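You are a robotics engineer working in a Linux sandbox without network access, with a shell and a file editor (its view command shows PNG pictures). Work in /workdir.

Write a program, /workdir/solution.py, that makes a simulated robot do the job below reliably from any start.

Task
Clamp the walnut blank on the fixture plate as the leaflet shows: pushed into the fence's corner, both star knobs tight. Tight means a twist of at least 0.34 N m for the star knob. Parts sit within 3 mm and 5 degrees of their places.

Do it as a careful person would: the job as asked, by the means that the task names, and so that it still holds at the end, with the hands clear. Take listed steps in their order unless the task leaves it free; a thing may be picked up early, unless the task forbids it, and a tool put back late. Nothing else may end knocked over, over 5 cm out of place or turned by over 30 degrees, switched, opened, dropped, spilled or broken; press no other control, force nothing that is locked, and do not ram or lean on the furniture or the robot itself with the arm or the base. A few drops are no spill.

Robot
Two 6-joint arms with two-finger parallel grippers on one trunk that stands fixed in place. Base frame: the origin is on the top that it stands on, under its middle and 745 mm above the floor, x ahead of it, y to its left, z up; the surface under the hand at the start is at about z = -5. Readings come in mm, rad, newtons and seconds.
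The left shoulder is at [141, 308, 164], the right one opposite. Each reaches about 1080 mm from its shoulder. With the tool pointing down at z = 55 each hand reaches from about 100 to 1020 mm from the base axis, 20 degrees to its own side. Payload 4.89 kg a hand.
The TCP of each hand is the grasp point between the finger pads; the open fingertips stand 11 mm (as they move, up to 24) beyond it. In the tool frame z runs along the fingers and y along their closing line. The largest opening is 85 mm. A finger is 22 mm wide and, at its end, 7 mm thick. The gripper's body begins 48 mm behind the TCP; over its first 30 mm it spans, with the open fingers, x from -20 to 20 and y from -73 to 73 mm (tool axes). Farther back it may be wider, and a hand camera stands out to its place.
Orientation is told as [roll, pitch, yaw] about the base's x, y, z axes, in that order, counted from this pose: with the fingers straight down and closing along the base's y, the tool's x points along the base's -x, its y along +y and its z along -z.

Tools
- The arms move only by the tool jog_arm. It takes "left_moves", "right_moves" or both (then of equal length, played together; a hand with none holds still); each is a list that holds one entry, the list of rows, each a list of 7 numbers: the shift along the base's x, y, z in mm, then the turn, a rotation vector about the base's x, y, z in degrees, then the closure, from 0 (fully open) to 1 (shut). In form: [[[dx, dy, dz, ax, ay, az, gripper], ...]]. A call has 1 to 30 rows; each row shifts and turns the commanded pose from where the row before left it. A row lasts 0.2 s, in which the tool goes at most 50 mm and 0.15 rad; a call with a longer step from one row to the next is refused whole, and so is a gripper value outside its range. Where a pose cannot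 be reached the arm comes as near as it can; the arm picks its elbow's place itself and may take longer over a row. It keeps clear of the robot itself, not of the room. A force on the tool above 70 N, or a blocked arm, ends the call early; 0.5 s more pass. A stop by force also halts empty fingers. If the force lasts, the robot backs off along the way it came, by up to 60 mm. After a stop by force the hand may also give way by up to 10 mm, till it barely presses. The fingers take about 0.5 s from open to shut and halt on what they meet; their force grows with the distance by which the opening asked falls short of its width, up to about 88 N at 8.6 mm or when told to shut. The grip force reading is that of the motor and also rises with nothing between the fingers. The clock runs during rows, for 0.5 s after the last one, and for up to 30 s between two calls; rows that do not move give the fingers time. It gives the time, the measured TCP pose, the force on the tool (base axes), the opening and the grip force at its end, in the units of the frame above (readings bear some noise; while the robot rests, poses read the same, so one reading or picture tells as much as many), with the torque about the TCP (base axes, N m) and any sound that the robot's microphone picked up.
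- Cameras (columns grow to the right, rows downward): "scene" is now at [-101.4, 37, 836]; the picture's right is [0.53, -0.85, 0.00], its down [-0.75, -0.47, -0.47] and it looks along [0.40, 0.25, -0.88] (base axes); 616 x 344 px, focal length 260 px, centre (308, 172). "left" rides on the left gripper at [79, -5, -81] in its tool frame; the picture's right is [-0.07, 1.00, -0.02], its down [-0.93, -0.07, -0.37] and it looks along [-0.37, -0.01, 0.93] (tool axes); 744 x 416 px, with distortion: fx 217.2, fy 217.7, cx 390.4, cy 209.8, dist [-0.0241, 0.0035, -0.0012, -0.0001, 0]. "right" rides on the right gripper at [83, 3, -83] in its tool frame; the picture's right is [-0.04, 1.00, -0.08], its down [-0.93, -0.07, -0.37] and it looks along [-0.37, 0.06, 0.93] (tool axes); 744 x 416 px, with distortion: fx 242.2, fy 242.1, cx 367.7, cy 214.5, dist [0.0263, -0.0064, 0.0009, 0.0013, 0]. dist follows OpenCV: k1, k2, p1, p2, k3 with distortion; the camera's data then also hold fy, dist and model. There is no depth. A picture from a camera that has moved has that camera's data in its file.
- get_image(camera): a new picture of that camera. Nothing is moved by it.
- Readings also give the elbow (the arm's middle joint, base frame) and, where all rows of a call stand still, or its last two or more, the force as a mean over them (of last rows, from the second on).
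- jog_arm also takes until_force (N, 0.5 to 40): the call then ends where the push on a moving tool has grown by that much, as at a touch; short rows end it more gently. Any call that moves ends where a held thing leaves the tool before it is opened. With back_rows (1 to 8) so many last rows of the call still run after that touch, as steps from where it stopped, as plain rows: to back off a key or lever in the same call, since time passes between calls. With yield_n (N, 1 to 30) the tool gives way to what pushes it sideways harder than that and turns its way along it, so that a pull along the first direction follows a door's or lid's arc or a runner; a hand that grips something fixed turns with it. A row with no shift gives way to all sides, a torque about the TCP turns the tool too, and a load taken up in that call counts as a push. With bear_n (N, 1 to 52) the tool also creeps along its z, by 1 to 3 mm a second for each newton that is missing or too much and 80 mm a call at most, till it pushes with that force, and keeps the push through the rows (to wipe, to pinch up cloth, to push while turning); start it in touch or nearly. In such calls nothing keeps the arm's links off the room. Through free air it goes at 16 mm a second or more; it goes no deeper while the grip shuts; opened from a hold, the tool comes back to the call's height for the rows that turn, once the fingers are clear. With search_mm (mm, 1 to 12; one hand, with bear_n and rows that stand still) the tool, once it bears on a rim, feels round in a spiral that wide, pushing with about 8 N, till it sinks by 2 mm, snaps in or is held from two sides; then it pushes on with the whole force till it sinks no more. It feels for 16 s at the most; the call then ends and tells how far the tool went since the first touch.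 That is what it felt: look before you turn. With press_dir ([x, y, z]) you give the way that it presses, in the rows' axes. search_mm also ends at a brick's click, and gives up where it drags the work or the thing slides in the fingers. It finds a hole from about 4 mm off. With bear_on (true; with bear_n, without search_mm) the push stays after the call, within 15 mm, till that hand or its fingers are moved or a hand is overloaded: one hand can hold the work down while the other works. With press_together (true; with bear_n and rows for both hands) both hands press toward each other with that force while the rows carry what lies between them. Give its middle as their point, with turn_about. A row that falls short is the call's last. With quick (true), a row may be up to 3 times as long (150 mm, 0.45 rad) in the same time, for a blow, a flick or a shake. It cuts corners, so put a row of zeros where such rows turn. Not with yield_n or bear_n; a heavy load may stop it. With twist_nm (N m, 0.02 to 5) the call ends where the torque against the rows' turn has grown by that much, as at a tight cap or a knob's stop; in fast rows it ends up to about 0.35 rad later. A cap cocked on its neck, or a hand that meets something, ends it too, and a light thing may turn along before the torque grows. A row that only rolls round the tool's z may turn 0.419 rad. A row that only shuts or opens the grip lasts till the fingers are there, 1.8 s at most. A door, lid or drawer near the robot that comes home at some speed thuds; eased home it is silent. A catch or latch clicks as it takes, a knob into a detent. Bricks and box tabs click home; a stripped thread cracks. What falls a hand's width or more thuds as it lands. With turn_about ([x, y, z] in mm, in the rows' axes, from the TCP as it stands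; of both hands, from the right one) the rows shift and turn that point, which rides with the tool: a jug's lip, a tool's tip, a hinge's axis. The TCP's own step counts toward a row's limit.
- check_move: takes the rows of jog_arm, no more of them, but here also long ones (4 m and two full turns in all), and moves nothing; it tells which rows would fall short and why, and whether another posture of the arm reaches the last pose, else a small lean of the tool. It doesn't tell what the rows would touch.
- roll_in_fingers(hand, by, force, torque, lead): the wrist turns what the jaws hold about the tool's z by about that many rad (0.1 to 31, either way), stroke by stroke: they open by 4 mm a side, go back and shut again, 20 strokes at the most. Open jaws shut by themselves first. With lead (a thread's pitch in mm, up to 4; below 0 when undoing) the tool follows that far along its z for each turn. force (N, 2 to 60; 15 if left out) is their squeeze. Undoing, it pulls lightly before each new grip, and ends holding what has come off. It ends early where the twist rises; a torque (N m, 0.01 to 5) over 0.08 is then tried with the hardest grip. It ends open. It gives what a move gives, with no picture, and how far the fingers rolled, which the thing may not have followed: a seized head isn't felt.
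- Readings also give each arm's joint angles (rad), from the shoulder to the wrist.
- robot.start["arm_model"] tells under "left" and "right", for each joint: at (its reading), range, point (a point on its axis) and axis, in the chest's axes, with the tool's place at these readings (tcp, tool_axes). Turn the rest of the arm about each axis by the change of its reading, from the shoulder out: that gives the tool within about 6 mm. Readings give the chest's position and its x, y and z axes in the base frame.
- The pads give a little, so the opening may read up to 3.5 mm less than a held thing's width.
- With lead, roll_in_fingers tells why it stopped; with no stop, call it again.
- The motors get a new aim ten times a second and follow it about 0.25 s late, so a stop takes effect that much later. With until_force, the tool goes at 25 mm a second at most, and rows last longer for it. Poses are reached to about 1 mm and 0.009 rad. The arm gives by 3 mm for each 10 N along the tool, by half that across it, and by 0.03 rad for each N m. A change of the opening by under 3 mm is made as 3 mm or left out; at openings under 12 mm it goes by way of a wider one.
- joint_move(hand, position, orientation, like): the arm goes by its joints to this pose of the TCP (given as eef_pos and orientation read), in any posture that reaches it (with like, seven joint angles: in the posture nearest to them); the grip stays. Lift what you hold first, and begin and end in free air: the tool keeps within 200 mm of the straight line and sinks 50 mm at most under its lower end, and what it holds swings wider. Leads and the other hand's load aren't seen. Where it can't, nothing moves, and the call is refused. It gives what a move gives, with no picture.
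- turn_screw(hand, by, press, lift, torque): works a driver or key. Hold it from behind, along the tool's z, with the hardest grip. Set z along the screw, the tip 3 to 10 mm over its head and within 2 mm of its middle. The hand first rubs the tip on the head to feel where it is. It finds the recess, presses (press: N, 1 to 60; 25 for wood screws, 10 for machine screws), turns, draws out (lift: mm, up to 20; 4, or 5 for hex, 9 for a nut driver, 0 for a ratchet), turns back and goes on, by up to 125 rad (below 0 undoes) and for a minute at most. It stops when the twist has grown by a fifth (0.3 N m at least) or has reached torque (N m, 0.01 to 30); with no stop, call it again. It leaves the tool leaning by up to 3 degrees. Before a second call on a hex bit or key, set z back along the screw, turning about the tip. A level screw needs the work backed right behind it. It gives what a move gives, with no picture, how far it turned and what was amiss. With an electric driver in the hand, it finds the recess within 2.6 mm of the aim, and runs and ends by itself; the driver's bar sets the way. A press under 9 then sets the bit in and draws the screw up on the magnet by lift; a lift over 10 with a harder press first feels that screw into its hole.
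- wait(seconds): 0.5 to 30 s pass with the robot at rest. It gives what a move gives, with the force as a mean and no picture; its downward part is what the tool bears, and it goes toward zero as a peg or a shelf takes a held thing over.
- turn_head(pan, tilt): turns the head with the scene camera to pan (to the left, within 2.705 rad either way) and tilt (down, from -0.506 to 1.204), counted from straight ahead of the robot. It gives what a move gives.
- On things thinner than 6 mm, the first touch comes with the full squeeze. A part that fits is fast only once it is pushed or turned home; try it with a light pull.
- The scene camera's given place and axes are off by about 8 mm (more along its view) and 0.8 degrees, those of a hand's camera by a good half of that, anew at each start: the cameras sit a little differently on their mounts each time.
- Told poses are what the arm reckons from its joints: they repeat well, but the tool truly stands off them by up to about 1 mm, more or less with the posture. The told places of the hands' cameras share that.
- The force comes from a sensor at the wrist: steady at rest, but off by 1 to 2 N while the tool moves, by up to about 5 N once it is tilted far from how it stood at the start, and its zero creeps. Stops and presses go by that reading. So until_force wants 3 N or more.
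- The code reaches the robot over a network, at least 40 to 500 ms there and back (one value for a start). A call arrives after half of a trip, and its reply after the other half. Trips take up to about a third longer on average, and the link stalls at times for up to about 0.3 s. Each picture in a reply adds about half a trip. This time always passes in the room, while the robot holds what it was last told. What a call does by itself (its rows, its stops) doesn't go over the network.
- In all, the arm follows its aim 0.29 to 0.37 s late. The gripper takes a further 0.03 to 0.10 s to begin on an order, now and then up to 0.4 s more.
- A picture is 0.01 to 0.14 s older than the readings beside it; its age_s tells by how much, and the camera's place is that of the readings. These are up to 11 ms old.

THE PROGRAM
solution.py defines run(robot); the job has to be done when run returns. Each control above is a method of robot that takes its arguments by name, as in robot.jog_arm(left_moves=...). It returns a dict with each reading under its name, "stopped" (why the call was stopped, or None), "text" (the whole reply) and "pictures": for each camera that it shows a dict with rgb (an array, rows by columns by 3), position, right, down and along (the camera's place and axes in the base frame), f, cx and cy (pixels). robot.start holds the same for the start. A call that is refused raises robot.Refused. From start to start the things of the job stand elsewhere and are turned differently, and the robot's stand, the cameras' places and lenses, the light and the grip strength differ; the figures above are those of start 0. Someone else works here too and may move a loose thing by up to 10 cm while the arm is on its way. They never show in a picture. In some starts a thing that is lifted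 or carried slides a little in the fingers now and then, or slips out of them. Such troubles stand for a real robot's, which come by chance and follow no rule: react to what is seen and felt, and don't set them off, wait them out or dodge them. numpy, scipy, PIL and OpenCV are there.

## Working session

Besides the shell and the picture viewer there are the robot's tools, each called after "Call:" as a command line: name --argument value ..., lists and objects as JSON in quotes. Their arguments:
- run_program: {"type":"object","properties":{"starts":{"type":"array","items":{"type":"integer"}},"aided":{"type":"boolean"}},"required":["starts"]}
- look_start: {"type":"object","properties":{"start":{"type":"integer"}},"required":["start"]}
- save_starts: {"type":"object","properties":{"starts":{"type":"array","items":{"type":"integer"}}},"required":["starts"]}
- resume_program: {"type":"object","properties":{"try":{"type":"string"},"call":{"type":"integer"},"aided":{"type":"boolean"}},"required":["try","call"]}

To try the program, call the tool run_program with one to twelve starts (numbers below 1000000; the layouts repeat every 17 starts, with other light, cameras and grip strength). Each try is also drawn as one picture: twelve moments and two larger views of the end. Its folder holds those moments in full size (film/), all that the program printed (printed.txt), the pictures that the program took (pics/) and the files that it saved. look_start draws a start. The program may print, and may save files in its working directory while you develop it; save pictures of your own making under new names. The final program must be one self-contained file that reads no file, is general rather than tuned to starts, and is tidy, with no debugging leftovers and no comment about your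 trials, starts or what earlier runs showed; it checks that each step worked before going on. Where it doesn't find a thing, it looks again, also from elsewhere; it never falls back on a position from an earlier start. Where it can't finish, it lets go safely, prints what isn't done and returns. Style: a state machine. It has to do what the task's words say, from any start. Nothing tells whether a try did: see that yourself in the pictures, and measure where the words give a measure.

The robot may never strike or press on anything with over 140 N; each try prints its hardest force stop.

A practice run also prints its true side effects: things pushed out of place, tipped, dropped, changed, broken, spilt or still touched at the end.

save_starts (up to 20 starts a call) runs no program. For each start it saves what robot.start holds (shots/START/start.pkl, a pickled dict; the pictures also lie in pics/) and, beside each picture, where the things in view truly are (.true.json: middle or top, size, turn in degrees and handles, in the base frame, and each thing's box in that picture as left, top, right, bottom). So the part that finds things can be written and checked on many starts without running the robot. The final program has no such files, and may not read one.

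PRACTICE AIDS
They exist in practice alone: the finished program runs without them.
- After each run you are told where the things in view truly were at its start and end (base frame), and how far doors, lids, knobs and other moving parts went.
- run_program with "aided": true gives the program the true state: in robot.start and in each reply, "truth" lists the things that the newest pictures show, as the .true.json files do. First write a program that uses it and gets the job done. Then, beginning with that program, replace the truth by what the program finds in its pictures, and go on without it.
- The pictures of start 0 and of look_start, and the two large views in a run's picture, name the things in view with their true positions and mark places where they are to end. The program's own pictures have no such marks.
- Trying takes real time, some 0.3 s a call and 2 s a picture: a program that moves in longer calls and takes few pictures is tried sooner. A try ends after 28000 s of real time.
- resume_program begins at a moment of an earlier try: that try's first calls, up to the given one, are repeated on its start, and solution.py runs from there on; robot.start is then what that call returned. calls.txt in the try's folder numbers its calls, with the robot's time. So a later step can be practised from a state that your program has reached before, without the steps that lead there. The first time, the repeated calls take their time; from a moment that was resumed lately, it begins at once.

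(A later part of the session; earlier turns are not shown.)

```bash
cd /workdir && cat src/h_job.py
```

```text
# ---------------------------------------------------------------- looking around

class Scout:
    """Uses the hands' cameras to find the plate and the parts."""

    def __init__(self, bench, arms):
        self.bench, self.arms = bench, arms
        self.chance = np.random.default_rng(0)

    @staticmethod
    def look_from(arm, tool):
        """A view from this pose, or None if there is no way there."""
        try:
            arm.rise()
            arm.travel(tool)
        except Setback as setback:
            trace("look_from", setback)
            return None
        return arm.look()

    def scan(self, arms, points, need, distances, least):
        """Views, each from where most is seen of what still needs seeing, as long as that is worth the least."""
        pool = [(arm, tool, arm.would_see(tool, points)) for arm in arms
                for tool in arm.viewpoints(self.chance.choice(points, 250, p=need / need.sum()), distances, self.chance)]
        while pool:
            gains = [need @ seen * (1 - np.dot(apart(arm.tool, tool), (2e-4, 0.03))) for arm, tool, seen in pool]
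            if max(gains) < least:
                return
            arm, tool, seen = pool.pop(int(np.argmax(gains)))
            view = self.look_from(arm, tool)
            if view:
                need = need * (1 - 0.8 * seen * view.shows(points))
                yield view

    def find_plate(self, first_views):
        points = level_grid(np.arange(150, 500, 40), np.arange(-500, 650, 40), 0).reshape(-1, 3)
        further = self.scan(self.arms, points, 1 + np.clip(points[:, 1] / 50, 0, 4), (330, 420), 2)
        return next(filter(None, map(find_plate, itertools.chain(first_views, itertools.islice(further, 10)))), None)

    def plate_viewpoints(self, arm):
        """Poses from which the arm's camera sees the plate."""
        holes = carry(self.bench.plate, np.pad(HOLES, ((0, 0), (0, 1))) * self.bench.scale)
        return [tool for tool in arm.viewpoints(self.chance.choice(holes, 500), (100, 280), self.chance)
                if arm.would_see(tool, holes).mean() > 0.8]

    def calibrate(self, arm, tools):
        """Find how the arm's camera sits, from the most unlike of these poses. The first camera also measures the plate."""
        bench = self.bench
        unlike = cdist(*[[(tool[:3] * (120, 60, 250, 1) * [[1], [1], [1.5]]).ravel() for tool in tools]] * 2)
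        chosen = [int(np.argmax([tool[2, 3] for tool in tools]))]
        while len(chosen) < min(7, len(tools)):
            chosen.append(int(unlike[chosen].min(axis=0).argmax()))
        chosen[1:] = sorted(chosen[1:], key=lambda index: arm.coordinates(tools[index])[3])
        leading = not arm.partner.mount.calibrated
        spread = [15, 15, 15, 0.002, 0.002, 0.05, 0.05] if leading else [0.5, 0.5, 0.5, 0.001, 0.001, 0.001, 0]
        contours, (plate, scale) = [], (bench.plate, bench.scale)
        for view in filter(None, (self.look_from(arm, tools[index]) for index in chosen)):
            bench.views.append(view)
            contour = sight_plate(view, *(not contours and find_plate(view) or (plate, scale)))
            if contour:
                contours.append(contour)
                arm.mount.error, plate, scale = calibrate(contours, bench.plate, bench.scale, spread)
        arm.mount.calibrated = len(contours) >= 4
        trace("calibrated", arm.side, len(tools), len(contours), way_between(np.eye(4), arm.mount.error) * (1, 1, 1, 57, 57, 57), plate[:3, 3], round(scale, 4))
        if leading and arm.mount.calibrated:
            bench.set_plate(plate, scale)

    @property
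    def ready_arms(self):
        return [arm for arm in self.arms if arm.mount.calibrated]

    def table_points(self):
        points = next(self.bench.areas())[10::20, 10::20].reshape(-1, 3)
        return points[~self.bench.solids().hide(points + Z, self.bench.plate[:3, 3] + 1e4 * Z)]

    def survey(self):
        bench, points = self.bench, self.table_points()
        need = np.prod([1 - 0.8 * view.shows(points) * (np.linalg.norm(points - view.eye[:3, 3], axis=1) < 380)
                        for view in bench.views], axis=0)
        bench.find_leaflet()
        bench.views += itertools.islice(self.scan(self.ready_arms, points, need, (200, 300), 12), 7)
        bench.find_leaflet()
        bench.find_stands()
        bench.loose = []
        for kind, count in KIT.items():
            bench.loose += bench.search(kind, bench.views)[:count]
        trace("survey", len(bench.views), bench.leaflet and round(bench.leaflet.support, 2), *("%s %.2f" % (p.kind, p.merit) for p in bench.stands + bench.loose))

    def look_for(self, kind, around=None):
        """A part of this kind, found in new views, which begin where it was last known; or None."""
        points, views = self.table_points(), []
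        need = np.ones(len(points))
        if around is not None:
            need += 30 * np.exp(-np.linalg.norm((points - around)[:, :2], axis=1) / 90)
        for view in itertools.islice(self.scan(self.ready_arms, points, need, (170, 290), 2), 14):
            views.append(view)
            self.bench.views.append(view)
            found = self.bench.search(kind, views) if len(views) > 1 else []
            trace("look_for", kind, len(views), [(p.middle, round(p.merit, 2), p.upright) for p in found])
            if found and found[0].merit > 0.78 - 0.02 * len(views):
                return found[0]
        return None


# ---------------------------------------------------------------- the job

class State(Enum):
    FIND_PLATE = auto()
    CALIBRATE = auto()
    SURVEY = auto()
    CHOOSE = auto()
    LOOK_FOR = auto()
    APPROACH = auto()
    PICK = auto()
    PLACE = auto()
    CHECK = auto()
    RUN_DOWN = auto()
    TIGHTEN = auto()
    RECOVER = auto()
    PARK = auto()
    DONE = auto()


SQUEEZE = 5.0


class Job:
    """The state machine. Each state has a method of its name that returns the next state or raises a Setback."""

    def __init__(self, robot):
        self.robot, self.bench = robot, Bench()
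        self.arms = left, right = Arm(robot, "left", self.bench), Arm(robot, "right", self.bench)
        left.partner, right.partner = right, left
        self.scout = Scout(self.bench, self.arms)
        self.steps = list(STEPS)
        self.grasp = self.held = self.last_known = None
        self.setbacks = 0

    def run(self):
        state = State.FIND_PLATE
        while state is not State.DONE:
            try:
                trace("--", state.name, self.steps[0].name if self.steps else "")
                state = getattr(self, state.name.lower())()
            except (Setback, self.robot.Refused) as setback:
                trace("SETBACK", setback)
                print(f"{state.name}: {setback}")
                self.setbacks += 1
                state = State.DONE if state is State.PARK else State.RECOVER if self.setbacks < 6 else State.PARK

    def find_plate(self):
        pictures, body = self.robot.start["pictures"], np.vstack([arm.balls() for arm in self.arms])
        self.bench.keep_within(body)
        found = self.scout.find_plate([arm.lens for arm in self.arms] + [View(pictures["scene"], Mount(), body=body)])
        if not found:
            raise Setback("the fixture plate isn't found")
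        plate, scale = found
        self.bench.set_plate(pose(plate[:3, 3], turn(Z * heading(plate))), scale)
        return State.CALIBRATE

    def calibrate(self):
        pools = [(arm, self.scout.plate_viewpoints(arm)) for arm in self.arms]
        for arm, tools in sorted(pools, key=lambda pool: -len(pool[1])):
            if tools:
                self.scout.calibrate(arm, tools)
        self.bench.views = [view for view in self.bench.views if view.mount.calibrated]
        if not self.scout.ready_arms:
            raise Setback("no hand camera sees the plate well")
        return State.SURVEY

    def survey(self):
        self.scout.survey()
        return State.CHOOSE

    def targets(self, step):
        """The poses at which the step's part may be set down."""
        seat = step.seat(self.bench.plate, self.bench.scale)
        if step.kind == "knob":
            return [shifted(seat, Z * (step.entry * self.bench.scale - 1.3)) @ spin(angle * DEG) for angle in range(0, 360, 18)]
        if step.kind == "blank":
            seat = shifted(seat, self.bench.plate[:3, :3] @ (-2.8, -4, 0))
        return equal_poses(Part(step.kind, self.bench.shapes[step.kind], seat))

    def choose(self):
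        if not self.steps:
            return State.TIGHTEN
        step = self.steps[0]
        parts = [part for part in self.bench.loose if part.kind == step.kind]
        if not parts:
            return State.LOOK_FOR
        grasps = [Planner(self.bench, part).grasp(self.scout.ready_arms, self.targets(step), step.kind == "knob") for part in parts]
        self.grasp = min(filter(None, grasps), key=attrgetter("cost"), default=None)
        if not self.grasp:
            raise Setback(f"no grasp brings the {step.name} to its place")
        trace("grasp", self.grasp.arm.side, round(self.grasp.cost, 1), round(math.acos(min(1, -self.grasp.hold[2, 2])) / DEG), self.grasp.part.middle)
        return State.APPROACH

    def look_for(self):
        part = self.scout.look_for(self.steps[0].kind, self.last_known)
        if not part:
            raise Setback(f"the {self.steps[0].name} isn't found")
        self.bench.loose.append(part)
        return State.CHOOSE

    def sight(self, views):
        """Fit the part that is to be picked to these views. Tells whether it still lies where the grasp expects it."""
        grasp, part = self.grasp, self.grasp.part
        solids = self.bench.solids(without=[part])
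        spread = [3, 3, 0, 0, 0, 0 if part.kind in ROUND and part.upright else 0.1]
        frame, support = fit_pose(views[-1:], part.shape, grasp.source, spread, (5, 3, 2), solids)
        trace("sight", part.kind, round(support, 2), way_between(grasp.source, frame) * (1, 1, 1, 57, 57, 57))
        if support > 0.45:
            part.frame = grasp.source = frame
        return support > 0.45

    def approach(self):
        grasp, arm, bench = self.grasp, self.grasp.arm, self.bench
        tool = grasp.source @ grasp.hold
        arm.opening = grasp.opening
        arm.travel(arm.gate(tool), [tool])
        view = arm.look()
        bench.views.append(view)
        if self.sight([view]):
            return State.PICK
        bench.loose.remove(grasp.part)
        self.last_known = grasp.part.middle
        bench.loose += [part for part in bench.search(grasp.part.kind, [view], self.last_known, 260)[:1] if part.merit > 0.65]
        raise Setback(f"the {self.steps[0].name} isn't where it was")

    def pick(self):
        grasp, arm = self.grasp, self.grasp.arm
        tool = grasp.source @ grasp.hold
        if arm.follow([arm.gate(tool), tool], step=4, until_force=6) and arm.tool[2, 3] > tool[2, 3] + 2:
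            self.bench.bumps.append((arm.side, tool))
            raise Setback("the fingers met something on their way down")
        if not self.sight([arm.look()]):
            raise Setback(f"the {self.steps[0].name} isn't between the fingers")
        tool = grasp.source @ grasp.hold
        if apart(tool, arm.tool)[0] > 1.2:
            arm.feel(tool)
        arm.set_opening(grasp.width - SQUEEZE)
        trace("closed", round(arm.gap - grasp.width, 2), way_between(tool, arm.tool) * (1, 1, 1, 57, 57, 57), arm.force)
        if not -4 < arm.gap - grasp.width < 1.5:
            raise Setback(f"the fingers don't hold the {self.steps[0].name}")
        slip = way_between(np.eye(4), inverse(arm.tool) @ tool) * (1, 0, 1, 0, 1, 0)
        self.held = nudged(np.eye(4), slip) @ inverse(grasp.hold)
        self.bench.loose.remove(grasp.part)
        arm.load = load_balls(grasp.part.shape, grasp.hold)
        arm.rise()
        self.check_grip()
        return State.PLACE

    def check_grip(self):
        arm = self.grasp.arm
        self.last_known = arm.tool[:3, 3]
        trace("grip", round(arm.gap - self.grasp.width, 2))
        if arm.gap < arm.opening + 1:
            self.held, arm.load = None, arm.load[:0]
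            raise Setback(f"the {self.steps[0].name} slipped out")

    def measure_held(self, view):
        shape, tool = self.grasp.part.shape_on_plate, view.tool
        pads = pose((0, 0, finger_tip(view.gap) - 6))
        corners = carry(inverse(pads) @ self.held, shape.corners)

        def attempt(spread, reaches, start=None):
            return fit([view], shape, lambda trial, _: carry(tool @ nudged(pads, trial), corners), spread, reaches, start=start)

        step, support = attempt([0.7, 0.5, 0, 0, 0, 0.005], (3, 2))
        trace("held", round(support, 2), step * (1, 1, 1, 57, 57, 57))
        slid = max((attempt([0.1, 0.5, 5, 0, 0.2, 0.005], (8, 5, 3, 2, 2), np.array([0, 0, z, 0, lean, 0]))
                    for z in (0.0, 4.0) for lean in (0, -0.12, 0.12)), key=itemgetter(1))
        trace("slid", round(slid[1], 2), slid[0] * (1, 1, 1, 57, 57, 57))
        if slid[1] > support + 0.1:
            step, support = slid
        self.held = nudged(pads, step) @ inverse(pads) @ self.held
        return support

    def plate_shift(self, view, solids):
        """The motion from where the plate is known to be to where this view shows it."""
        bench = self.bench
        plate, support = fit_pose([view], PLATE_MARKS.scaled(bench.scale), bench.plate, [1, 1, 0.5, 0, 0, 0.005], (4, 2), solids)
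        trace("plate", round(support, 2), way_between(bench.plate, plate) * (1, 1, 1, 57, 57, 57))
        return plate @ inverse(bench.plate) if support > 0.4 else np.eye(4)

    def place(self):
        grasp, arm, step, bench = self.grasp, self.grasp.arm, self.steps[0], self.bench
        goal = grasp.target @ inverse(self.held)
        entry = 2 if step.kind == "knob" else step.entry * bench.scale
        units = Planner(bench, grasp.part).sweep(arm, grasp.target @ grasp.hold, grasp.target[:3, 3]) if step.kind == "knob" else 0
        arm.travel(arm.gate(goal), [spin(-count * STROKE_UNIT, grasp.target[:3, 3]) @ goal for count in range(units + 1)])
        for _ in range(3):
            self.check_grip()
            arm.feel(shifted(goal, Z * (entry + 7)), step=4)
            view = arm.look()
            self.check_grip()
            self.measure_held(view)
            goal = self.plate_shift(view, bench.solids()) @ grasp.target @ inverse(self.held)
            arm.move([shifted(goal, Z * (entry + 4))])
            if self.lower(goal):
                break
        else:
            raise Setback(f"the {step.name} doesn't go home")
        if step.kind == "blank":
            for direction, distance in ((X, 6), (Y, 7), (X, 3)):
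                touched = arm.feel(shifted(arm.aim, bench.plate[:3, :3] @ direction * distance), step=0.7)
                trace("slide", touched, (arm.tool[:3, 3] - goal[:3, 3]) @ bench.plate[:3, :3], arm.force)
        if step.kind == "knob":
            axis = (arm.tool @ self.held)[:3, 3]
            arm.move([shifted(arm.aim, -1.5 * Z)])
            self.stroke(arm, axis, -units * STROKE_UNIT, THREAD_PITCH, twist_nm=0.2)
            trace("pull", arm.feel(shifted(arm.tool, 3.5 * Z), force=4, step=0.7), arm.tool[2, 3] - goal[2, 3], arm.force)
        grasp.part.frame = arm.tool @ self.held
        self.let_go()
        return State.CHECK

    def lower(self, goal):
        arm = self.grasp.arm
        short = max(0.0, self.bench.plate[2, 3] + 0.8 - lowest(carry_balls(goal, hand_balls(round(arm.gap)))))
        trace("above", way_between(goal, arm.tool) * (1, 1, 1, 57, 57, 57))
        touched = arm.feel(shifted(goal, Z * (short or -2.5)))
        trace("lower", touched, way_between(goal, arm.tool) * (1, 1, 1, 57, 57, 57), arm.force)
        for _ in range(2):
            if arm.tool[2, 3] - goal[2, 3] > short + 2 and self.steps[0].kind != "blank":
                arm.follow([arm.aim] * 3, search_mm=3, bear_n=8)
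                arm.feel(shifted(arm.aim, Z * (goal[2, 3] + (short or -2.5) - arm.aim[2, 3])))
                trace("SEARCHED", way_between(goal, arm.tool) * (1, 1, 1, 57, 57, 57), arm.force)
        return arm.tool[2, 3] - goal[2, 3] < short + 2

    def let_go(self):
        arm = self.grasp.arm
        arm.set_opening(self.grasp.opening)
        self.held, arm.load = None, arm.load[:0]
        arm.rise()

    def check(self):
        step, bench, part = self.steps[0], self.bench, self.grasp.part
        view, solids = self.grasp.arm.look(), bench.solids()
        bench.views.append(view)
        shift = self.plate_shift(view, solids)
        seat = step.seat(bench.plate, bench.scale)
        if step.kind == "knob":
            seat = pose((*seat[:2, 3], part.frame[2, 3]), turn(Z * heading(part.frame)))
        frame, support = fit_pose([view], part.shape_on_plate, shift @ seat, [2, 2, 0, 0, 0, 0.05 * (step.kind not in ROUND)], (4, 3, 2), solids)
        distance, angle = apart(shift @ seat, frame)
        trace("check", round(support, 2), way_between(np.eye(4), inverse(shift @ seat) @ frame) * (1, 1, 1, 57, 57, 57))
        if support < 0.3 or distance > 2.5:
            self.last_known = seat[:3, 3]
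            raise Setback(f"the {step.name} isn't seen in its place")
        part.frame = seat
        bench.fitted.append(part)
        self.steps.pop(0)
        self.setbacks, self.last_known = 0, None
        return State.RUN_DOWN if step.kind == "knob" else State.CHOOSE

    @staticmethod
    def stroke(arm, axis, angle, lead, swing=0.13, **options):
        count = math.ceil(abs(angle) / swing)
        return arm.follow([shifted(spin(part, axis) @ arm.aim, Z * lead * part / (2 * math.pi))
                           for part in np.linspace(0, angle, count + 1)[1:]], **options)

    def take_knob(self, knob, firmly=False):
        planner = Planner(self.bench, knob)
        grasp = self.grasp = planner.turning(self.scout.ready_arms, firmly)
        if not grasp:
            raise Setback("there is no room to turn a knob")
        arm, tool, axis = grasp.arm, grasp.source @ grasp.hold, knob.frame[:3, 3]
        units = planner.sweep(arm, tool, axis)
        trace("turning", arm.side, units, round(math.acos(min(1, -grasp.hold[2, 2])) / DEG))
        arm.opening = grasp.opening
        arm.travel(arm.gate(tool), [spin(-count * STROKE_UNIT, axis) @ tool for count in range(units + 1)])
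        if arm.feel(tool, step=4):
            raise Setback("the fingers met something on their way to a knob")
        return arm, units * STROKE_UNIT

    def run_down(self):
        knob = self.bench.fitted[-1]
        arm, sweep = self.take_knob(knob)
        axis, start = knob.frame[:3, 3], self.grasp.source @ self.grasp.hold
        for _ in range(math.ceil(8 * 2 * math.pi / sweep)):
            arm.set_opening(self.grasp.width - 2)
            before = arm.tool
            seated = self.stroke(arm, axis, -sweep, THREAD_PITCH, twist_nm=0.2)
            angle = wrap(heading(arm.tool @ inverse(before)) + sweep / 2) - sweep / 2
            trace("stroke", seated, round(angle / DEG), round(arm.gap - self.grasp.width, 2), arm.force, arm.torque, knob.frame[2, 3] - self.bench.plate[2, 3] - 33 * self.bench.scale)
            sunk = Z * THREAD_PITCH * angle / (2 * math.pi)
            knob.frame, start = shifted(knob.frame, sunk) @ spin(angle), shifted(start, sunk)
            arm.set_opening(self.grasp.opening)
            if seated:
                arm.rise()
                return State.CHOOSE
            arm.move([spin(part, axis) @ start for part in np.linspace(angle, 0, math.ceil(sweep / 0.13) + 1)[1:]])
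        raise Setback("a knob doesn't come down on its washer")

    def tighten(self):
        for knob in self.bench.fitted[::-1][:2]:
            arm, sweep = self.take_knob(knob, True)
            arm.set_opening(self.grasp.width - 2)
            twists, zero = [], arm.torque[2]
            while len(twists) < min(sweep / (3 * DEG), 40) and (len(twists) < 5 or np.median(twists[-5:]) < 0.6):
                self.stroke(arm, knob.frame[:3, 3], -3 * DEG, THREAD_PITCH)
                twists.append(arm.torque[2] + np.cross(arm.tool[:3, 3] - knob.frame[:3, 3], arm.force)[2] / 1000)
            trace("TWISTS", round(arm.gap - self.grasp.width, 2), zero, *np.round(twists, 2))
            self.let_go()
        arm.look()
        return State.PARK

    def recover(self):
        if self.grasp and self.held is not None:
            self.check_grip()
            self.grasp.arm.rise()
            return State.PLACE
        if self.grasp:
            self.let_go()
        return State.CHOOSE if self.scout.ready_arms else State.FIND_PLATE

    def park(self):
        for arm in self.arms:
            arm.rise()
        return State.DONE


def run(robot):
    Job(robot).run()
```

```bash
cd /workdir && cat src/e_arm.py src/e_bench.py
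```

```text
# ---------------------------------------------------------------- the arms' kinematics and what they can hit

UPPER_ARM, FOREARM, WRIST_ASIDE, WRIST_LINK, TOOL_LENGTH = 425.0, 392.0, 134.0, 100.0, 242.0
WIDEST_GAP = 85.2
DOWN = np.diag([-1.0, 1.0, -1.0])


def tool_axes(yaw, pitch=0.0, roll=0.0):
    return turn(Z * yaw) @ turn(Y * pitch) @ turn(X * roll) @ DOWN


def beads(start, end, radius, count):
    """A row of balls, each as its centre and its radius."""
    return np.column_stack([np.linspace(start, end, count), np.full(count, radius)])


def link_balls():
    """The arm's links as balls, each centre a blend of the arm's joints and axes: those near the base, and the rest."""
    shoulder, elbow, wrist, aside, link, forward, up = np.eye(7)
    knee = wrist - WRIST_LINK * link
    near = [beads(shoulder - 160 * up, shoulder - 90 * up, 76, 3), beads(shoulder - 50 * up, shoulder + 15 * up, 62, 3),
            beads(shoulder + 40 * aside, shoulder + 155 * aside, 62, 4),
            beads(0.9 * shoulder + 0.1 * elbow + 138 * aside, elbow + 138 * aside, 50, 9)]
    far = [beads(elbow, elbow + 150 * aside, 60, 4), beads(elbow + 7 * aside, knee - 127 * aside, 44, 9),
           beads(knee - 140 * aside, knee, 44, 4), beads(knee - 15 * link, wrist, 44, 3),
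           beads(wrist - 15 * forward, wrist + 145 * forward, 42, 6)]
    return np.vstack(near), np.vstack(far)


NEAR_LINKS, FAR_LINKS = link_balls()
LINKS = np.vstack([NEAR_LINKS, FAR_LINKS])
COLUMN, NEAR = slice(6), slice(len(NEAR_LINKS))
MOVING, HAND = slice(6, None), slice(len(LINKS) - 13, None)
MAST = np.vstack([beads((0, 0, 0), (0, 0, 30), 46, 2), beads((0, 0, 60), (-150, 0, 830), 21, 30)])


@lru_cache(maxsize=None)
def hand_balls(gap):
    """The fingers and the camera as balls in the tool frame."""
    tip, inner = finger_tip(gap), gap / 2
    finger = np.vstack([beads((x, inner + 3.5, tip - 3.5), (x, inner + 3.5, tip - 33), 3.5, 5) for x in (-7.5, 0, 7.5)]
                       + [beads((x, inner + 8, tip - 12), (x, inner + 9, tip - 32), 5, 3) for x in (-3, 3)]
                       + [beads((0, inner + 17, tip - 52), (0, 46 + 0.1 * gap, -70 - 0.23 * gap), 16, 3),
                          beads((0, 0.6 * inner + 8, 0.6 * tip - 66), (0, 14, -80), 20, 2)])
    return np.vstack([finger, finger * (1, -1, 1, 1), beads((78, 0, -88), (55, 0, -125), 21, 2)])


def carry_balls(frame, balls):
    return np.column_stack([carry(frame, balls[:, :3]), balls[:, 3]])


def lowest(balls):
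    return float((balls[:, 2] - balls[:, 3]).min())


def room_between(balls, others):
    return float((cdist(balls[:, :3], others[:, :3]) - balls[:, 3:] - others[:, 3]).min())


class Posture:
    """An arm with its elbow up and its tool at a given pose. Its wrist is offset toward the robot's middle."""

    def __init__(self, shoulder, tool):
        self.tool = tool
        inward = -math.copysign(1, shoulder[1])
        forward = tool[:3, 2]
        wrist = tool[:3, 3] - TOOL_LENGTH * forward
        dx, dy, dz = wrist - shoulder
        radius = math.sqrt(max(dx * dx + dy * dy - WRIST_ASIDE ** 2, 1.0))
        self.pan = wrap(math.atan2(dy, dx) - math.atan2(inward * WRIST_ASIDE, radius))
        ahead = np.array([math.cos(self.pan), math.sin(self.pan), 0.0])
        link = (forward @ ahead) * Z - forward[2] * ahead
        square = length(link)
        link = link / max(square, 1e-6)
        out, up = radius - WRIST_LINK * (link @ ahead), dz - WRIST_LINK * link[2]
        cosine = (out * out + up * up - UPPER_ARM ** 2 - FOREARM ** 2) / (2 * UPPER_ARM * FOREARM)
        bend = math.acos(min(max(cosine, -1), 1))
        lean = math.atan2(out, up) - math.atan2(FOREARM * math.sin(bend), UPPER_ARM + FOREARM * cosine)
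        elbow = shoulder + UPPER_ARM * (math.sin(lean) * ahead + math.cos(lean) * Z)
        self.roll = math.atan2(-link @ tool[:3, 1], -link @ tool[:3, 0])
        self.in_reach = (radius > 70 and abs(self.pan) < 2.9 and -1.5 < lean < 1.8 and 0.3 < bend < 2.83
                         and square > 0.45 and abs(self.roll) < 2.93)
        self.skeleton = np.array([shoulder, elbow, wrist, (-inward * ahead[1], inward * ahead[0], 0), link, forward, Z])

    def balls(self, hand):
        return np.vstack([np.column_stack([LINKS[:, :-1] @ self.skeleton, LINKS[:, -1]]), carry_balls(self.tool, hand)])



# ---------------------------------------------------------------- what is known about the bench

KIT = {"blank": 1, "fence": 1, "knob": 2, "arm": 2, "post": 2, "pin": 2, "washer": 2}
OUTLINE_YAWS = {"blank": range(0, 180, 3), "knob": range(0, 72, 9), "washer": [0]}
WORK_AREA = box((-370, 420), (-560, 505), (0, 0))  # In the plate's frame. The arms keep off its far and left borders.
WELL_SUPPORTED = 0.55


class Part:
    """A part at a pose, with the share of its outline that the pictures support."""

    def __init__(self, kind, shape, frame, support=1.0):
        self.kind, self.shape, self.frame, self.support = kind, shape, frame, support

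    @property
    def middle(self):
        return carry(self.frame, self.shape.middle)

    @property
    def upright(self):
        return self.frame[2, 2] > 0.97

    @property
    def shape_on_plate(self):
        """The blank's tint is no help beside the fence."""
        return self.shape.untinted() if self.kind == "blank" else self.shape

    @property
    def merit(self):
        return self.support - 0.12 * (not self.upright)


class Bench:
    """The plate, the parts and the things around them.

    A travelling hand keeps above `deck`, and all links keep off the solids in `tall`.
    """

    def __init__(self):
        self.plate = self.scale = self.table = self.shapes = self.deck = self.tall = None
        self.leaflet = None
        self.views, self.stands, self.loose, self.fitted, self.bumps = [], [], [], [], []

    def keep_within(self, balls):
        """Until the plate is found, the arms stay high and no farther out than these balls."""
        far, left, _ = (balls[:, :3] + balls[:, 3:]).max(axis=0) + 20
        wide = (-2000, 2000)
        self.deck = 290.0
        self.tall = Solids([(np.eye(4), box((far, 2000), wide, wide)), (np.eye(4), box(wide, (left, 2000), wide))])

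    def set_plate(self, plate, scale):
        self.plate, self.scale = plate, scale
        self.table = plate[2, 3] - PLATE_SIZE[2] * scale
        self.shapes = {kind: shape.scaled(scale) for kind, shape in SHAPES.items()}
        self.deck = self.table + 95 * scale
        self.tall = Solids(self.tall_pieces())

    def tall_pieces(self):
        """The borders of the work area, the leaflet, and a slope where leaflets may stand unseen."""
        foot = shifted(self.plate, Z * (self.table - self.plate[2, 3]))
        (far, left, _), wide = WORK_AREA.max(axis=0), (-2000, 2000)
        unseen = (-2000, 340 if self.leaflet is None else -480)
        pieces = [(foot, box((far, 2000), wide, wide)), (foot, box(wide, (left, 2000), wide)),
                  (foot @ pose((180, 0, 0), turn(Y * 30 * DEG)), box((0, 200), unseen, (0, 335)))]
        if self.leaflet is not None:
            front, _, ridge, _ = self.leaflet.shape.corners
            for base in (front * (1, 0, 1), front * (-1, 0, 1)):
                rise = ridge * (1, 0, 1) - base
                sheet = box((-3, 3), (-ridge[1] - 2, ridge[1] + 2), (-8, length(rise) + 3))
                pieces.append((self.leaflet.frame @ pose(base, turn(turn_between(Z, rise))), sheet))
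        return pieces

    def tops(self):
        """The boxes on which a part may rest."""
        plate = box((-0.5, 0.5), (-0.5, 0.5), (-1, 0)) * PLATE_SIZE * self.scale
        broad = self.stands + [part for part in self.fitted if part.kind in ("fence", "blank")]
        return [(self.plate, plate)] + [piece for part in broad for piece in part.shape.placed(part.frame)]

    def solids(self, without=()):
        studs = [(self.plate, lathe([(3.9, 0), (3.9, STUD_HEIGHT)], *stud) * self.scale) for stud in STUDS]
        parts = [part for part in self.stands + self.loose + self.fitted if part not in without]
        return Solids(self.tall_pieces() + self.tops()[:1] + studs
                      + [piece for part in parts for piece in part.shape.placed(part.frame)])

    def height_at(self, point):
        heights = [self.table]
        for frame, piece in self.tops():
            local = carry(inverse(frame), point)
            if np.all((piece.min(axis=0) < local)[:2] & (local < piece.max(axis=0))[:2]):
                heights.append(carry(frame, (*local[:2], piece[:, 2].max()))[2])
        return max(heights)

    def areas(self, around=None, within=math.inf):
        """Grids of points on the table and on the tops."""
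        table = pose((*self.plate[:2, 3], self.table), turn(Z * heading(self.plate)))
        for frame, piece in [(table, WORK_AREA)] + self.tops():
            centre = np.zeros(3) if around is None else carry(inverse(frame), around)
            low, high = np.maximum(piece.min(axis=0) - 14, centre - within), np.minimum(piece.max(axis=0) + 14, centre + within)
            if np.all((high - low)[:2] > 30):
                yield carry(frame, level_grid(*(np.arange(low[i], high[i], 2.0) for i in (0, 1)), piece[:, 2].max()))

    def best_views(self, views, point, solids, most=4):
        showing = [view for view in views if view.shows(point) and not solids.hide(point[None], view.eye[:3, 3])[0]]
        return sorted(showing, key=lambda view: view.remoteness(point))[:most]

    def confirm(self, kind, shape, frames, views, solids, spread=ON_ITS_SUPPORT):
        """The parts that the views support at or near these rough poses, best first."""
        tried, parts = [], []
        for frame in frames:
            part = Part(kind, shape, frame)
            if any(length(part.middle - old.middle) < 6 and apart(frame, old.frame)[1] < 0.2 for old in tried):
                continue
            tried.append(part)
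            showing = self.best_views(views, part.middle, solids)
            if showing:
                parts.append(Part(kind, shape, *fit_pose(showing, shape, frame, spread, (4, 3, 2), solids)))
        found, width = [], np.sort(np.ptp(shape.corners, axis=0))[1]
        for part in sorted(parts, key=lambda part: -part.merit):
            if part.merit > WELL_SUPPORTED and all(length(part.middle - other.middle) > max(0.9 * width, 18) for other in found):
                found.append(part)
        return found

    def search(self, kind, views, around=None, within=math.inf):
        """The parts of a kind that the views show, other than those already known, best first."""
        shape, frames = self.shapes[kind], []
        if kind in OUTLINE_YAWS:
            rotations = [turn(Z * yaw * DEG) for yaw in OUTLINE_YAWS[kind]]
            frames += [frame for area in self.areas(around, within) for _, frame in outline_guesses(views, shape, area, rotations)]
        if any(shape.tint):
            rough = sorted((guess for view in views for guess in guesses(view, kind, shape, self.height_at)),
                           key=itemgetter(0), reverse=True)
            frames += [frame for _, frame in rough if around is None or length(frame[:3, 3] - around) < within][:60]
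        return self.confirm(kind, shape, frames, views, self.solids())

    def clutter(self, centre):
        """Balls that stand for whatever makes the table look other than bare around a point, in all views of it."""
        steps = np.arange(-130, 131, 4.0)
        grid = level_grid(centre[0] + steps, centre[1] + steps, self.table)
        bare, seen_at_all = np.zeros(grid.shape[:2], bool), np.zeros(grid.shape[:2], bool)
        for view in self.best_views(self.views, centre + 60 * Z, self.tall):
            logs, seen = view.resample(grid)
            if seen.any():
                change = logs - np.median(logs[seen], axis=0)
                bare |= seen & (np.ptp(change, axis=2) < 0.22) & (np.abs(change.mean(axis=2)) < 0.7)
                seen_at_all |= seen
        return grid[seen_at_all & ~bare]

    def find_stands(self):
        """The rack and the block, which are screwed down square to the plate."""
        self.stands = []
        for kind, shape in (("rack", RACK), ("block", BLOCK.scaled(self.scale))):
            frames = [frame for _, frame in outline_guesses(self.views, shape, next(self.areas()), [np.eye(3)])]
            self.stands += self.confirm(kind, shape, frames, self.views, self.solids())[:1]

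    def find_leaflet(self):
        """Fit the leaflet's place and size, starting from several places behind the plate."""
        def attempt(aside):
            frame = self.plate @ pose((305, aside, self.table - self.plate[2, 3]))
            sheet = carry(frame, LEAFLET.corners)
            rim = np.linspace(sheet, np.roll(sheet, 1, axis=0), 9)
            views = sorted(self.views, key=lambda view: -view.shows(rim).sum())[:5]
            step, support = fit(views, LEAFLET, lambda trial, _: carry(nudged(frame, trial), LEAFLET.corners * (1.06 + trial[6])),
                                [20, 30, 0, 0, 0, 0.1, 0.08], (25, 18, 12, 6, 3, 2))
            return Part("leaflet", LEAFLET.scaled(1.06 + step[6]), nudged(frame, step), support)

        leaflet = max(map(attempt, range(-100, 101, 40)), key=lambda part: part.support)
        if leaflet.support > 0.35:
            self.leaflet = leaflet
            self.tall = Solids(self.tall_pieces())
```

```bash
cd /workdir && cat src/f_motion.py src/g_plan.py
```

```text
# ---------------------------------------------------------------- moving the arms

class Setback(Exception):
    """A step didn't work this time."""


MAST_ROOM, TRAVEL_ROOM = 8.0, 15.0


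def padded(balls):
    """The balls with the margin that the robot keeps between its own links, which is less at the fingers."""
    return np.column_stack([balls[:, :3], balls[:, 3] + np.where(balls[:, 3] < 10, 12, 32)])


class Arm:
    """One arm with its gripper and its camera. `aim` is the tool's commanded pose and `tool` the measured one."""

    def __init__(self, robot, side, bench):
        self.robot, self.side, self.bench = robot, side, bench
        self.shoulder = np.add(robot.start["chest position"], robot.start["arm_model"][side]["point"][0])
        self.mount = Mount()
        self.partner = None
        self.opening = WIDEST_GAP
        self.load = np.empty((0, 4))
        self.read(robot.start)
        self.aim = self.tool
        self.lens = View(robot.start["pictures"][side], self.mount, self.tool, self.gap)

    def read(self, reply):
        axes = Rotation.from_euler("xyz", reply[f"{self.side}_orientation"]).as_matrix() @ DOWN
        self.tool = pose(reply[f"{self.side}_eef_pos"], axes)
        self.gap = reply[f"{self.side}_finger_gap"]
        self.force = np.array(reply.get(f"{self.side}_mean force", reply[f"{self.side}_force"]))
        self.torque = np.array(reply[f"{self.side}_ft_torque"])

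    def follow(self, tools, step=42.0, swing=0.14, **options):
        """Go through these poses in rows of limited step and swing. Tells whether something ended the move early."""
        rows, poses = [], [self.aim]
        for tool in tools:
            way = way_between(poses[-1], tool)
            count = max(math.ceil(length(way[:3]) / step), math.ceil(length(way[3:]) / swing), 1)
            for _ in range(count):
                rows.append([*(way[:3] / count).tolist(), *(way[3:] / count / DEG).tolist(),
                             float(np.clip(1 - self.opening / WIDEST_GAP, 0, 1))])
                poses.append(nudged(poses[-1], way / count))
        for first in range(0, len(rows), 30):
            batch = rows[first:first + 30]
            reply = self.robot.jog_arm(**{f"{self.side}_moves": [batch]}, **options)
            self.read(reply)
            lag = way_between(poses[first + len(batch)], self.tool)
            if reply["stopped"] or "bear_n" in options or length(lag[:3]) > 6 or length(lag[3:]) > 4 * DEG:
                self.aim = self.tool
                return True
            self.aim = nudged(poses[first + len(batch)], lag / 2)
        return False

    def move(self, tools, **options):
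        if self.follow(tools, **options):
            raise Setback(f"the {self.side} arm was held up")

    def feel(self, tool, force=6, step=2.0):
        """Go toward a pose until something is touched. Tells whether it was."""
        return self.follow([tool], step=step, swing=0.05, until_force=force)

    def set_opening(self, opening):
        self.opening = opening
        self.follow([self.aim, self.aim])

    def rest(self, seconds=0.5):
        self.read(self.robot.wait(seconds=seconds))

    def look(self):
        self.rest()
        picture = self.robot.get_image(camera=self.side)["pictures"][self.side]
        return self.view(picture)

    def view(self, picture):
        return View(picture, self.mount, self.tool, self.gap, np.vstack([self.balls()[NEAR], self.partner.balls(), MAST]))

    def hand(self):
        return np.vstack([hand_balls(round(max(self.gap, self.opening))), self.load])

    def balls(self, tool=None):
        return Posture(self.shoulder, self.tool if tool is None else tool).balls(self.hand())

    def freedom(self, tool, hand, others=None):
        """The room that the arm has from the robot and from tall things at this pose, negative if none; and its balls."""
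        posture = Posture(self.shoulder, tool)
        if not posture.in_reach:
            return -1.0, None
        balls = posture.balls(hand)
        others = balls[COLUMN] * (1, -1, 1, 1) if others is None else others
        spare = min(room_between(padded(balls[HAND]), balls[NEAR]), room_between(padded(balls), others),
                    room_between(balls, MAST) - MAST_ROOM)
        if spare < 0:
            return -1.0, balls
        return min(spare + TRAVEL_ROOM, self.bench.tall.room(balls[MOVING]).min()), balls

    def air(self, tool, others=None):
        """The room around the arm at a pose above the things on the bench; negative if it may not travel there."""
        room, balls = self.freedom(tool, self.hand(), others)
        return room if room < 0 or lowest(balls[HAND]) > self.bench.deck else -1.0

    def gate(self, tool, hand=None):
        """The pose straight above this one at which the hand is clear of the things on the bench."""
        balls = Posture(self.shoulder, tool).balls(self.hand() if hand is None else hand)
        return shifted(tool, Z * max(0.0, self.bench.deck + 6 - lowest(balls[HAND])))

    def coordinates(self, tool):
        """A pose as bearing and distance from the arm's axis, height, unwrapped yaw, and lean."""
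        posture = Posture(self.shoulder, tool)
        dx, dy = tool[:2, 3] - self.shoulder[:2]
        bearing = posture.pan + wrap(math.atan2(dy, dx) - posture.pan)
        lean = turn_between(-Z, tool[:3, 2])
        yaw = posture.pan + posture.roll
        yaw += wrap(heading(turn(-lean) @ tool[:3, :3] @ DOWN) - yaw)
        return np.array([bearing, math.hypot(dx, dy), tool[2, 3], yaw, *(turn(-Z * bearing) @ lean)[:2]])

    def tool_at(self, coordinates):
        bearing, distance, height, yaw, *lean = coordinates
        swing = turn(Z * bearing)
        return pose(self.shoulder * (1, 1, 0) + swing @ (distance, 0, height), turn(swing @ (*lean, 0)) @ tool_axes(yaw))

    def route(self, goal, others=None):
        """Poses that lead through free air to the goal, directly or by way of random stops; None if there are none."""
        ends = np.array([self.coordinates(self.aim), self.coordinates(goal)])
        needed = max(0.0, min(TRAVEL_ROOM, self.air(self.aim) - 2, self.air(goal) - 2))
        stride = np.array([40 / ends[:, 1].max(), 40, 40, 0.13, 0.13, 0.13])
        chance = np.random.default_rng(0)

        @lru_cache(maxsize=None)
        def leg(first, second):
            count = math.ceil(length(np.subtract(second, first) / stride)) + 1
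            tools = [self.tool_at(place) for place in np.linspace(first, second, max(count, 2))[1:]]
            return tools if all(self.air(tool, others) >= needed for tool in tools) else None

        for tries in (0, 30, 150):
            stops = (ends[0] + chance.uniform(size=(tries, 6)).round(1) * (ends[1] - ends[0])
                     + chance.normal(size=(tries, 6)) * (0.15, 100, 0, 0, 0.1, 0.1))
            stops[:, 2] += chance.uniform(0, 260, tries)
            stops = np.array([*ends, *(stop for stop in stops if self.air(self.tool_at(stop), others) >= needed)])
            costs = cdist(stops / stride, stops / stride) + 1
            for _ in range(1 + 2 * tries):
                onward, chain = dijkstra(costs.T, indices=1, return_predecessors=True)[1], [0]
                while onward[chain[-1]] >= 0:
                    chain.append(onward[chain[-1]])
                legs = {pair: leg(*map(tuple, stops[list(pair)])) for pair in zip(chain, chain[1:])}
                if not legs:
                    break
                if all(legs.values()):
                    return sum(legs.values(), [])
                for pair in legs:
                    costs[pair] *= legs[pair] is not None
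        return None

    def make_way(self, swept):
        """Go to the nearest resting pose that keeps clear of these balls."""
        here, others = self.coordinates(self.aim), self.partner.balls()

        def drawback(place):
            return np.abs(place - here) @ (8, 0.02, 0.02, 2, 0, 0) - min(room_between(self.balls(self.tool_at(place))[MOVING], swept), 90)

        places = [np.array([bearing * DEG, distance, height, bearing * DEG, 0, 0]) for bearing in range(-120, 121, 20)
                  for distance, height in ((270, 300), (420, 420))]
        for place in sorted((place for place in places if self.air(self.tool_at(place), others) > 40), key=drawback):
            path = self.route(self.tool_at(place), others)
            if path:
                return self.move(path)

    def travel(self, goal, work=()):
        """Go through free air to the goal; the other arm makes way for that, and for the poses of the work there."""
        path = self.route(goal)
        if path:
            swept = np.vstack([self.balls(tool)[MOVING] for tool in [*path, *work]])
            if room_between(swept, self.partner.balls()[MOVING]) < 45:
                self.partner.make_way(swept)
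                path = self.route(goal, self.partner.balls())
        if not path:
            raise Setback(f"the {self.side} arm has no free way")
        self.move(path, step=28 if len(self.load) else 42)

    def rise(self):
        self.move([self.gate(self.aim)], step=12)

    def viewpoints(self, targets, distances, chance, count=250):
        """Random poses in free air from which the camera looks at one of the targets."""
        others = self.partner.balls()[COLUMN]
        for target in chance.choice(targets, count):
            dx, dy = target[:2] - self.shoulder[:2]
            axes = tool_axes(math.atan2(dy, dx) + chance.uniform(-2.6, 2.6), *chance.normal((0.1, 0), 0.22))
            distance = chance.uniform(*distances)
            tool = pose(target - axes @ (65 - 0.2 * distance, 0, distance), axes)
            if abs(Posture(self.shoulder, tool).pan) < 2.0 and self.air(tool, others) > 30:
                yield tool

    def would_see(self, tool, points):
        """How well the camera would see each of the points with the tool at this pose, from 0 to 1."""
        eye = tool @ inverse(self.lens.tool) @ self.lens.eye
        body = np.vstack([self.balls(tool)[NEAR], self.partner.balls()[NEAR], MAST])
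        sights, centres = points - eye[:3, 3], body[:, :3] - eye[:3, 3]
        distances, along = np.linalg.norm(sights, axis=1), unit(sights) @ centres.T
        hidden = ((along > 0) & (along < distances[:, None]) & ((centres ** 2).sum(axis=1) - along ** 2 < body[:, 3] ** 2))
        in_sight = self.lens.lookup(self.lens.open_area, self.lens.project(points, eye)) & ~hidden.any(axis=1)
        in_sight &= ~self.bench.tall.hide(points, eye[:3, 3]) & (unit(sights)[:, 2] < -0.55)
        return in_sight * np.clip(2.6 - distances / 240, 0, 1)


# ---------------------------------------------------------------- choosing a grasp

ROUND = ("pin", "post", "washer")
THREAD_PITCH = 1.25
STROKE_UNIT, LONGEST_STROKE = 36 * DEG, 7

# Per kind: the width between the pads, the places along x and the height of the grip, and the fingers' reach below it.
GRIPS = {"pin": (11.6, [0], 36, 12), "fence": (28, (65, 45, 85, 110), 6, 5), "blank": (56, (0, -20, 20, -38, 38), 16, 3),
         "post": (21.5, [0], 25, 9), "arm": (23.8, (-5, -20, 10), 5, 5), "washer": (24, [0], 2.5, 2.5),
         "knob": (52, [0], 19, 11)}
PITCHES = (0, -8, 8, -16, 16, -25, 25, -35, 35, -45, 45, -55, 55)
FINGER_PLAY = 5.0


@dataclass
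class Grasp:
    """How an arm takes a part and where it puts it. `hold` is the tool's pose in the part's frame."""
    cost: float
    arm: Arm
    part: Part
    source: np.ndarray
    target: np.ndarray
    hold: np.ndarray
    width: float

    @property
    def opening(self):
        return self.width + 2 * FINGER_PLAY


def equal_poses(part):
    """The poses that fill the same room as the part does, and in which its y axis is level."""
    period = {"blank": 180, "knob": 72}.get(part.kind, 15 if part.kind in ROUND else 360)
    frames = [part.frame @ spin(angle * DEG) for angle in range(0, 360, period)]
    if part.kind == "pin" and not part.upright:
        frames += [frame @ spin(math.pi, part.shape.middle, Y) for frame in frames]
    return [frame for frame in frames if abs(frame[2, 1]) < 0.2]


def load_balls(shape, hold):
    corners = shape.corners[::1 + len(shape.corners) // 40]
    return np.column_stack([carry(inverse(hold), corners), np.zeros(len(corners))])


class Planner:
    """Weighs grasps of one part by how they lean and by the room that they leave."""

    def __init__(self, bench, part):
        self.bench, self.part = bench, part
        self.solids = bench.solids(without=[part])
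        self.width, self.places, self.height, self.reach = (np.multiply(value, bench.scale) for value in GRIPS[part.kind])
        self.fingers = np.vstack([hand_balls(round(self.width)), hand_balls(round(self.width + 2 * FINGER_PLAY))])

    def hold(self, source, place, yaw, pitch):
        """The tool's pose in the frame of the part, which rests at the source; None if the tool would lie too flat."""
        axes, up = tool_axes(yaw, pitch), source[2, :3]
        if -axes[:, 2] @ up < math.cos(56 * DEG):
            return None
        point = np.array([place, 0, self.height])
        reach = min(self.reach, point @ up - (self.part.shape.corners @ up).min() - 1.0)
        pad = box(range(-8, 9), [0], finger_tip(self.width) - np.arange(3, 30)) @ axes.T
        heights = pad @ up - (pad @ up).min() + 3
        middle = np.average(pad, axis=0, weights=np.exp(-(heights - reach) ** 2 / 4))
        return pose(point - middle + up * (middle @ up - (pad @ up).min() + 3 - reach), axes)

    def strain(self, arm, tool, load=np.empty((0, 4))):
        """The cost of going straight down to this pose; infinite if there is no room."""
        room, balls = arm.freedom(tool, self.fingers)
        if room < 6:
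            return math.inf
        gaps = self.solids.room(balls[HAND])
        bulky = balls[HAND][balls[HAND, 3] > 10]
        if gaps.min() < 0.3 or lowest(bulky) < self.bench.table + 14:
            return math.inf
        gate = arm.gate(tool, np.vstack([self.fingers, load]))
        room = min(room, *(arm.freedom(above, self.fingers)[0] for above in (gate, (gate + tool) / 2)))
        if room < 6:
            return math.inf
        failed = sum(math.exp(-np.dot(apart(tool, bump), (0.03, 2.5))) for side, bump in self.bench.bumps if side == arm.side)
        return (3 * np.exp(-gaps / 3).sum() + 8 * math.exp(-room / 12) + 6 * failed
                + max(0.0, abs(Posture(arm.shoulder, tool).pan) - 1.6)
                + max(0.0, length(tool[:3, 3] - arm.shoulder) - 650) / 200)

    def sweep(self, arm, tool, axis):
        """How many stroke units the tool can go clockwise round an upright axis."""
        roll = Posture(arm.shoulder, tool).roll
        for halves in range(1, 2 * LONGEST_STROKE + 1):
            onward = spin(-halves * STROKE_UNIT / 2, axis) @ tool
            room, balls = arm.freedom(onward, self.fingers)
            roll, before = Posture(arm.shoulder, onward).roll, roll
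            if room < TRAVEL_ROOM + 3 or abs(roll - before) > 1 or self.solids.room(balls[HAND]).min() < 3:
                return (halves - 1) // 2
        return LONGEST_STROKE

    def setting_down(self, arm, hold, targets, to_turn):
        """The cheapest of the targets for this hold, with its cost."""
        load, best = load_balls(self.part.shape, hold), (math.inf, None)
        for target in targets:
            short = max(0.0, self.bench.height_at(target[:3, 3]) + 0.8 - lowest(carry_balls(target @ hold, self.fingers)))
            if short < 8:
                cost = self.strain(arm, shifted(target @ hold, short * Z), load) + 0.3 * short
                if to_turn and cost < best[0]:
                    units = self.sweep(arm, target @ hold, target[:3, 3])
                    cost += 8 / units if units else math.inf
                cost += 0.1 * abs(Posture(arm.shoulder, target @ hold).roll)
                best = min(best, (cost, target), key=itemgetter(0))
        return best

    def grasp(self, arms, targets, to_turn=False):
        """The cheapest way to bring the part to one of the targets, or None."""
        clutter, best = self.bench.clutter(self.part.middle), None
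        sources = equal_poses(self.part)
        for pitch, place, arm, yaw in itertools.product(PITCHES, self.places, arms, (0, math.pi)[:1 if self.part.kind in ROUND else 2]):
            cost = (pitch / 22) ** 2 + abs(pitch) / 20 + abs(place - self.places[0]) / 20
            if best and cost > best.cost:
                continue
            picks = []
            for source in sources:
                hold = self.hold(source, place, yaw, pitch * DEG)
                if hold is not None:
                    fingers = carry_balls(source @ hold, self.fingers[len(self.fingers) // 2:])
                    fingers = fingers[fingers[:, 2] - fingers[:, 3] < self.bench.table + 36]
                    crowded = (cdist(clutter[:, :2], fingers[:, :2]) < fingers[:, 3] + 2).any(axis=1).sum()
                    picks.append((self.strain(arm, source @ hold, load_balls(self.part.shape, hold)) + math.sqrt(crowded)
                                  + 0.1 * abs(Posture(arm.shoulder, source @ hold).roll), source, hold))
            picking, source, hold = min(picks, key=itemgetter(0), default=(math.inf, None, None))
            if cost + picking < (best.cost if best else math.inf):
                placing, target = self.setting_down(arm, hold, targets, to_turn)
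                if cost + picking + placing < (best.cost if best else math.inf):
                    best = Grasp(cost + picking + placing, arm, self.part, source, target, hold, float(self.width))
        return best

    def turning(self, arms, firmly):
        """The cheapest grasp for turning a knob where it is, or None: on two lobes, or firmly on three."""
        if firmly:
            frames, width = equal_poses(self.part), self.width - 1.5
            grips = [(1.7 * self.bench.scale, side * math.pi / 2) for side in (1, -1)]
        else:
            frames, width = [self.part.frame @ spin(count * STROKE_UNIT) for count in range(10)], self.width
            grips = [(0, 0)]
        best = None
        for pitch, arm, (place, yaw) in itertools.product(PITCHES[:9], arms, grips):
            if not best or abs(pitch) / 6 < best.cost:
                hold = self.hold(frames[0], place, yaw, pitch * DEG)
                cost, frame = self.setting_down(arm, hold, frames, True)
                if cost + abs(pitch) / 6 < (best.cost if best else math.inf):
                    best = Grasp(cost + abs(pitch) / 6, arm, self.part, frame, frame, hold, float(width))
        return best


# ---------------------------------------------------------------- the leaflet's steps

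@dataclass(eq=False)
class Step:
    """A part's seat in the plate's frame, and how far above it the part first meets what guides it."""
    name: str
    kind: str
    place: tuple
    yaw: float
    entry: float

    def seat(self, plate, scale):
        return plate @ pose(np.multiply(self.place, scale), turn(Z * self.yaw * DEG))


STEPS = ([Step(f"{side} locating pin", "pin", (*hole, -HOLE_DEPTH), 0, HOLE_DEPTH) for side, hole in zip(("left", "right"), PIN_HOLES)]
         + [Step("fence", "fence", (*PIN_HOLES[0], 0), -90, 27.4), Step("blank", "blank", (18, 1, 0), 90, 12)]
         + [Step(f"{side} heel post", "post", (*hole, -13.4), 0, 13.4) for side, hole in zip(("left", "right"), POST_HOLES)]
         + [Step(f"{side} {name}", kind, (x + offset, y, height), 0, STUD_HEIGHT - height)
            for name, kind, offset, height in (("clamp arm", "arm", -10, 18), ("washer", "washer", 0, 28), ("star knob", "knob", 0, 33))
            for side, (x, y) in zip(("left", "right"), STUDS)])
```

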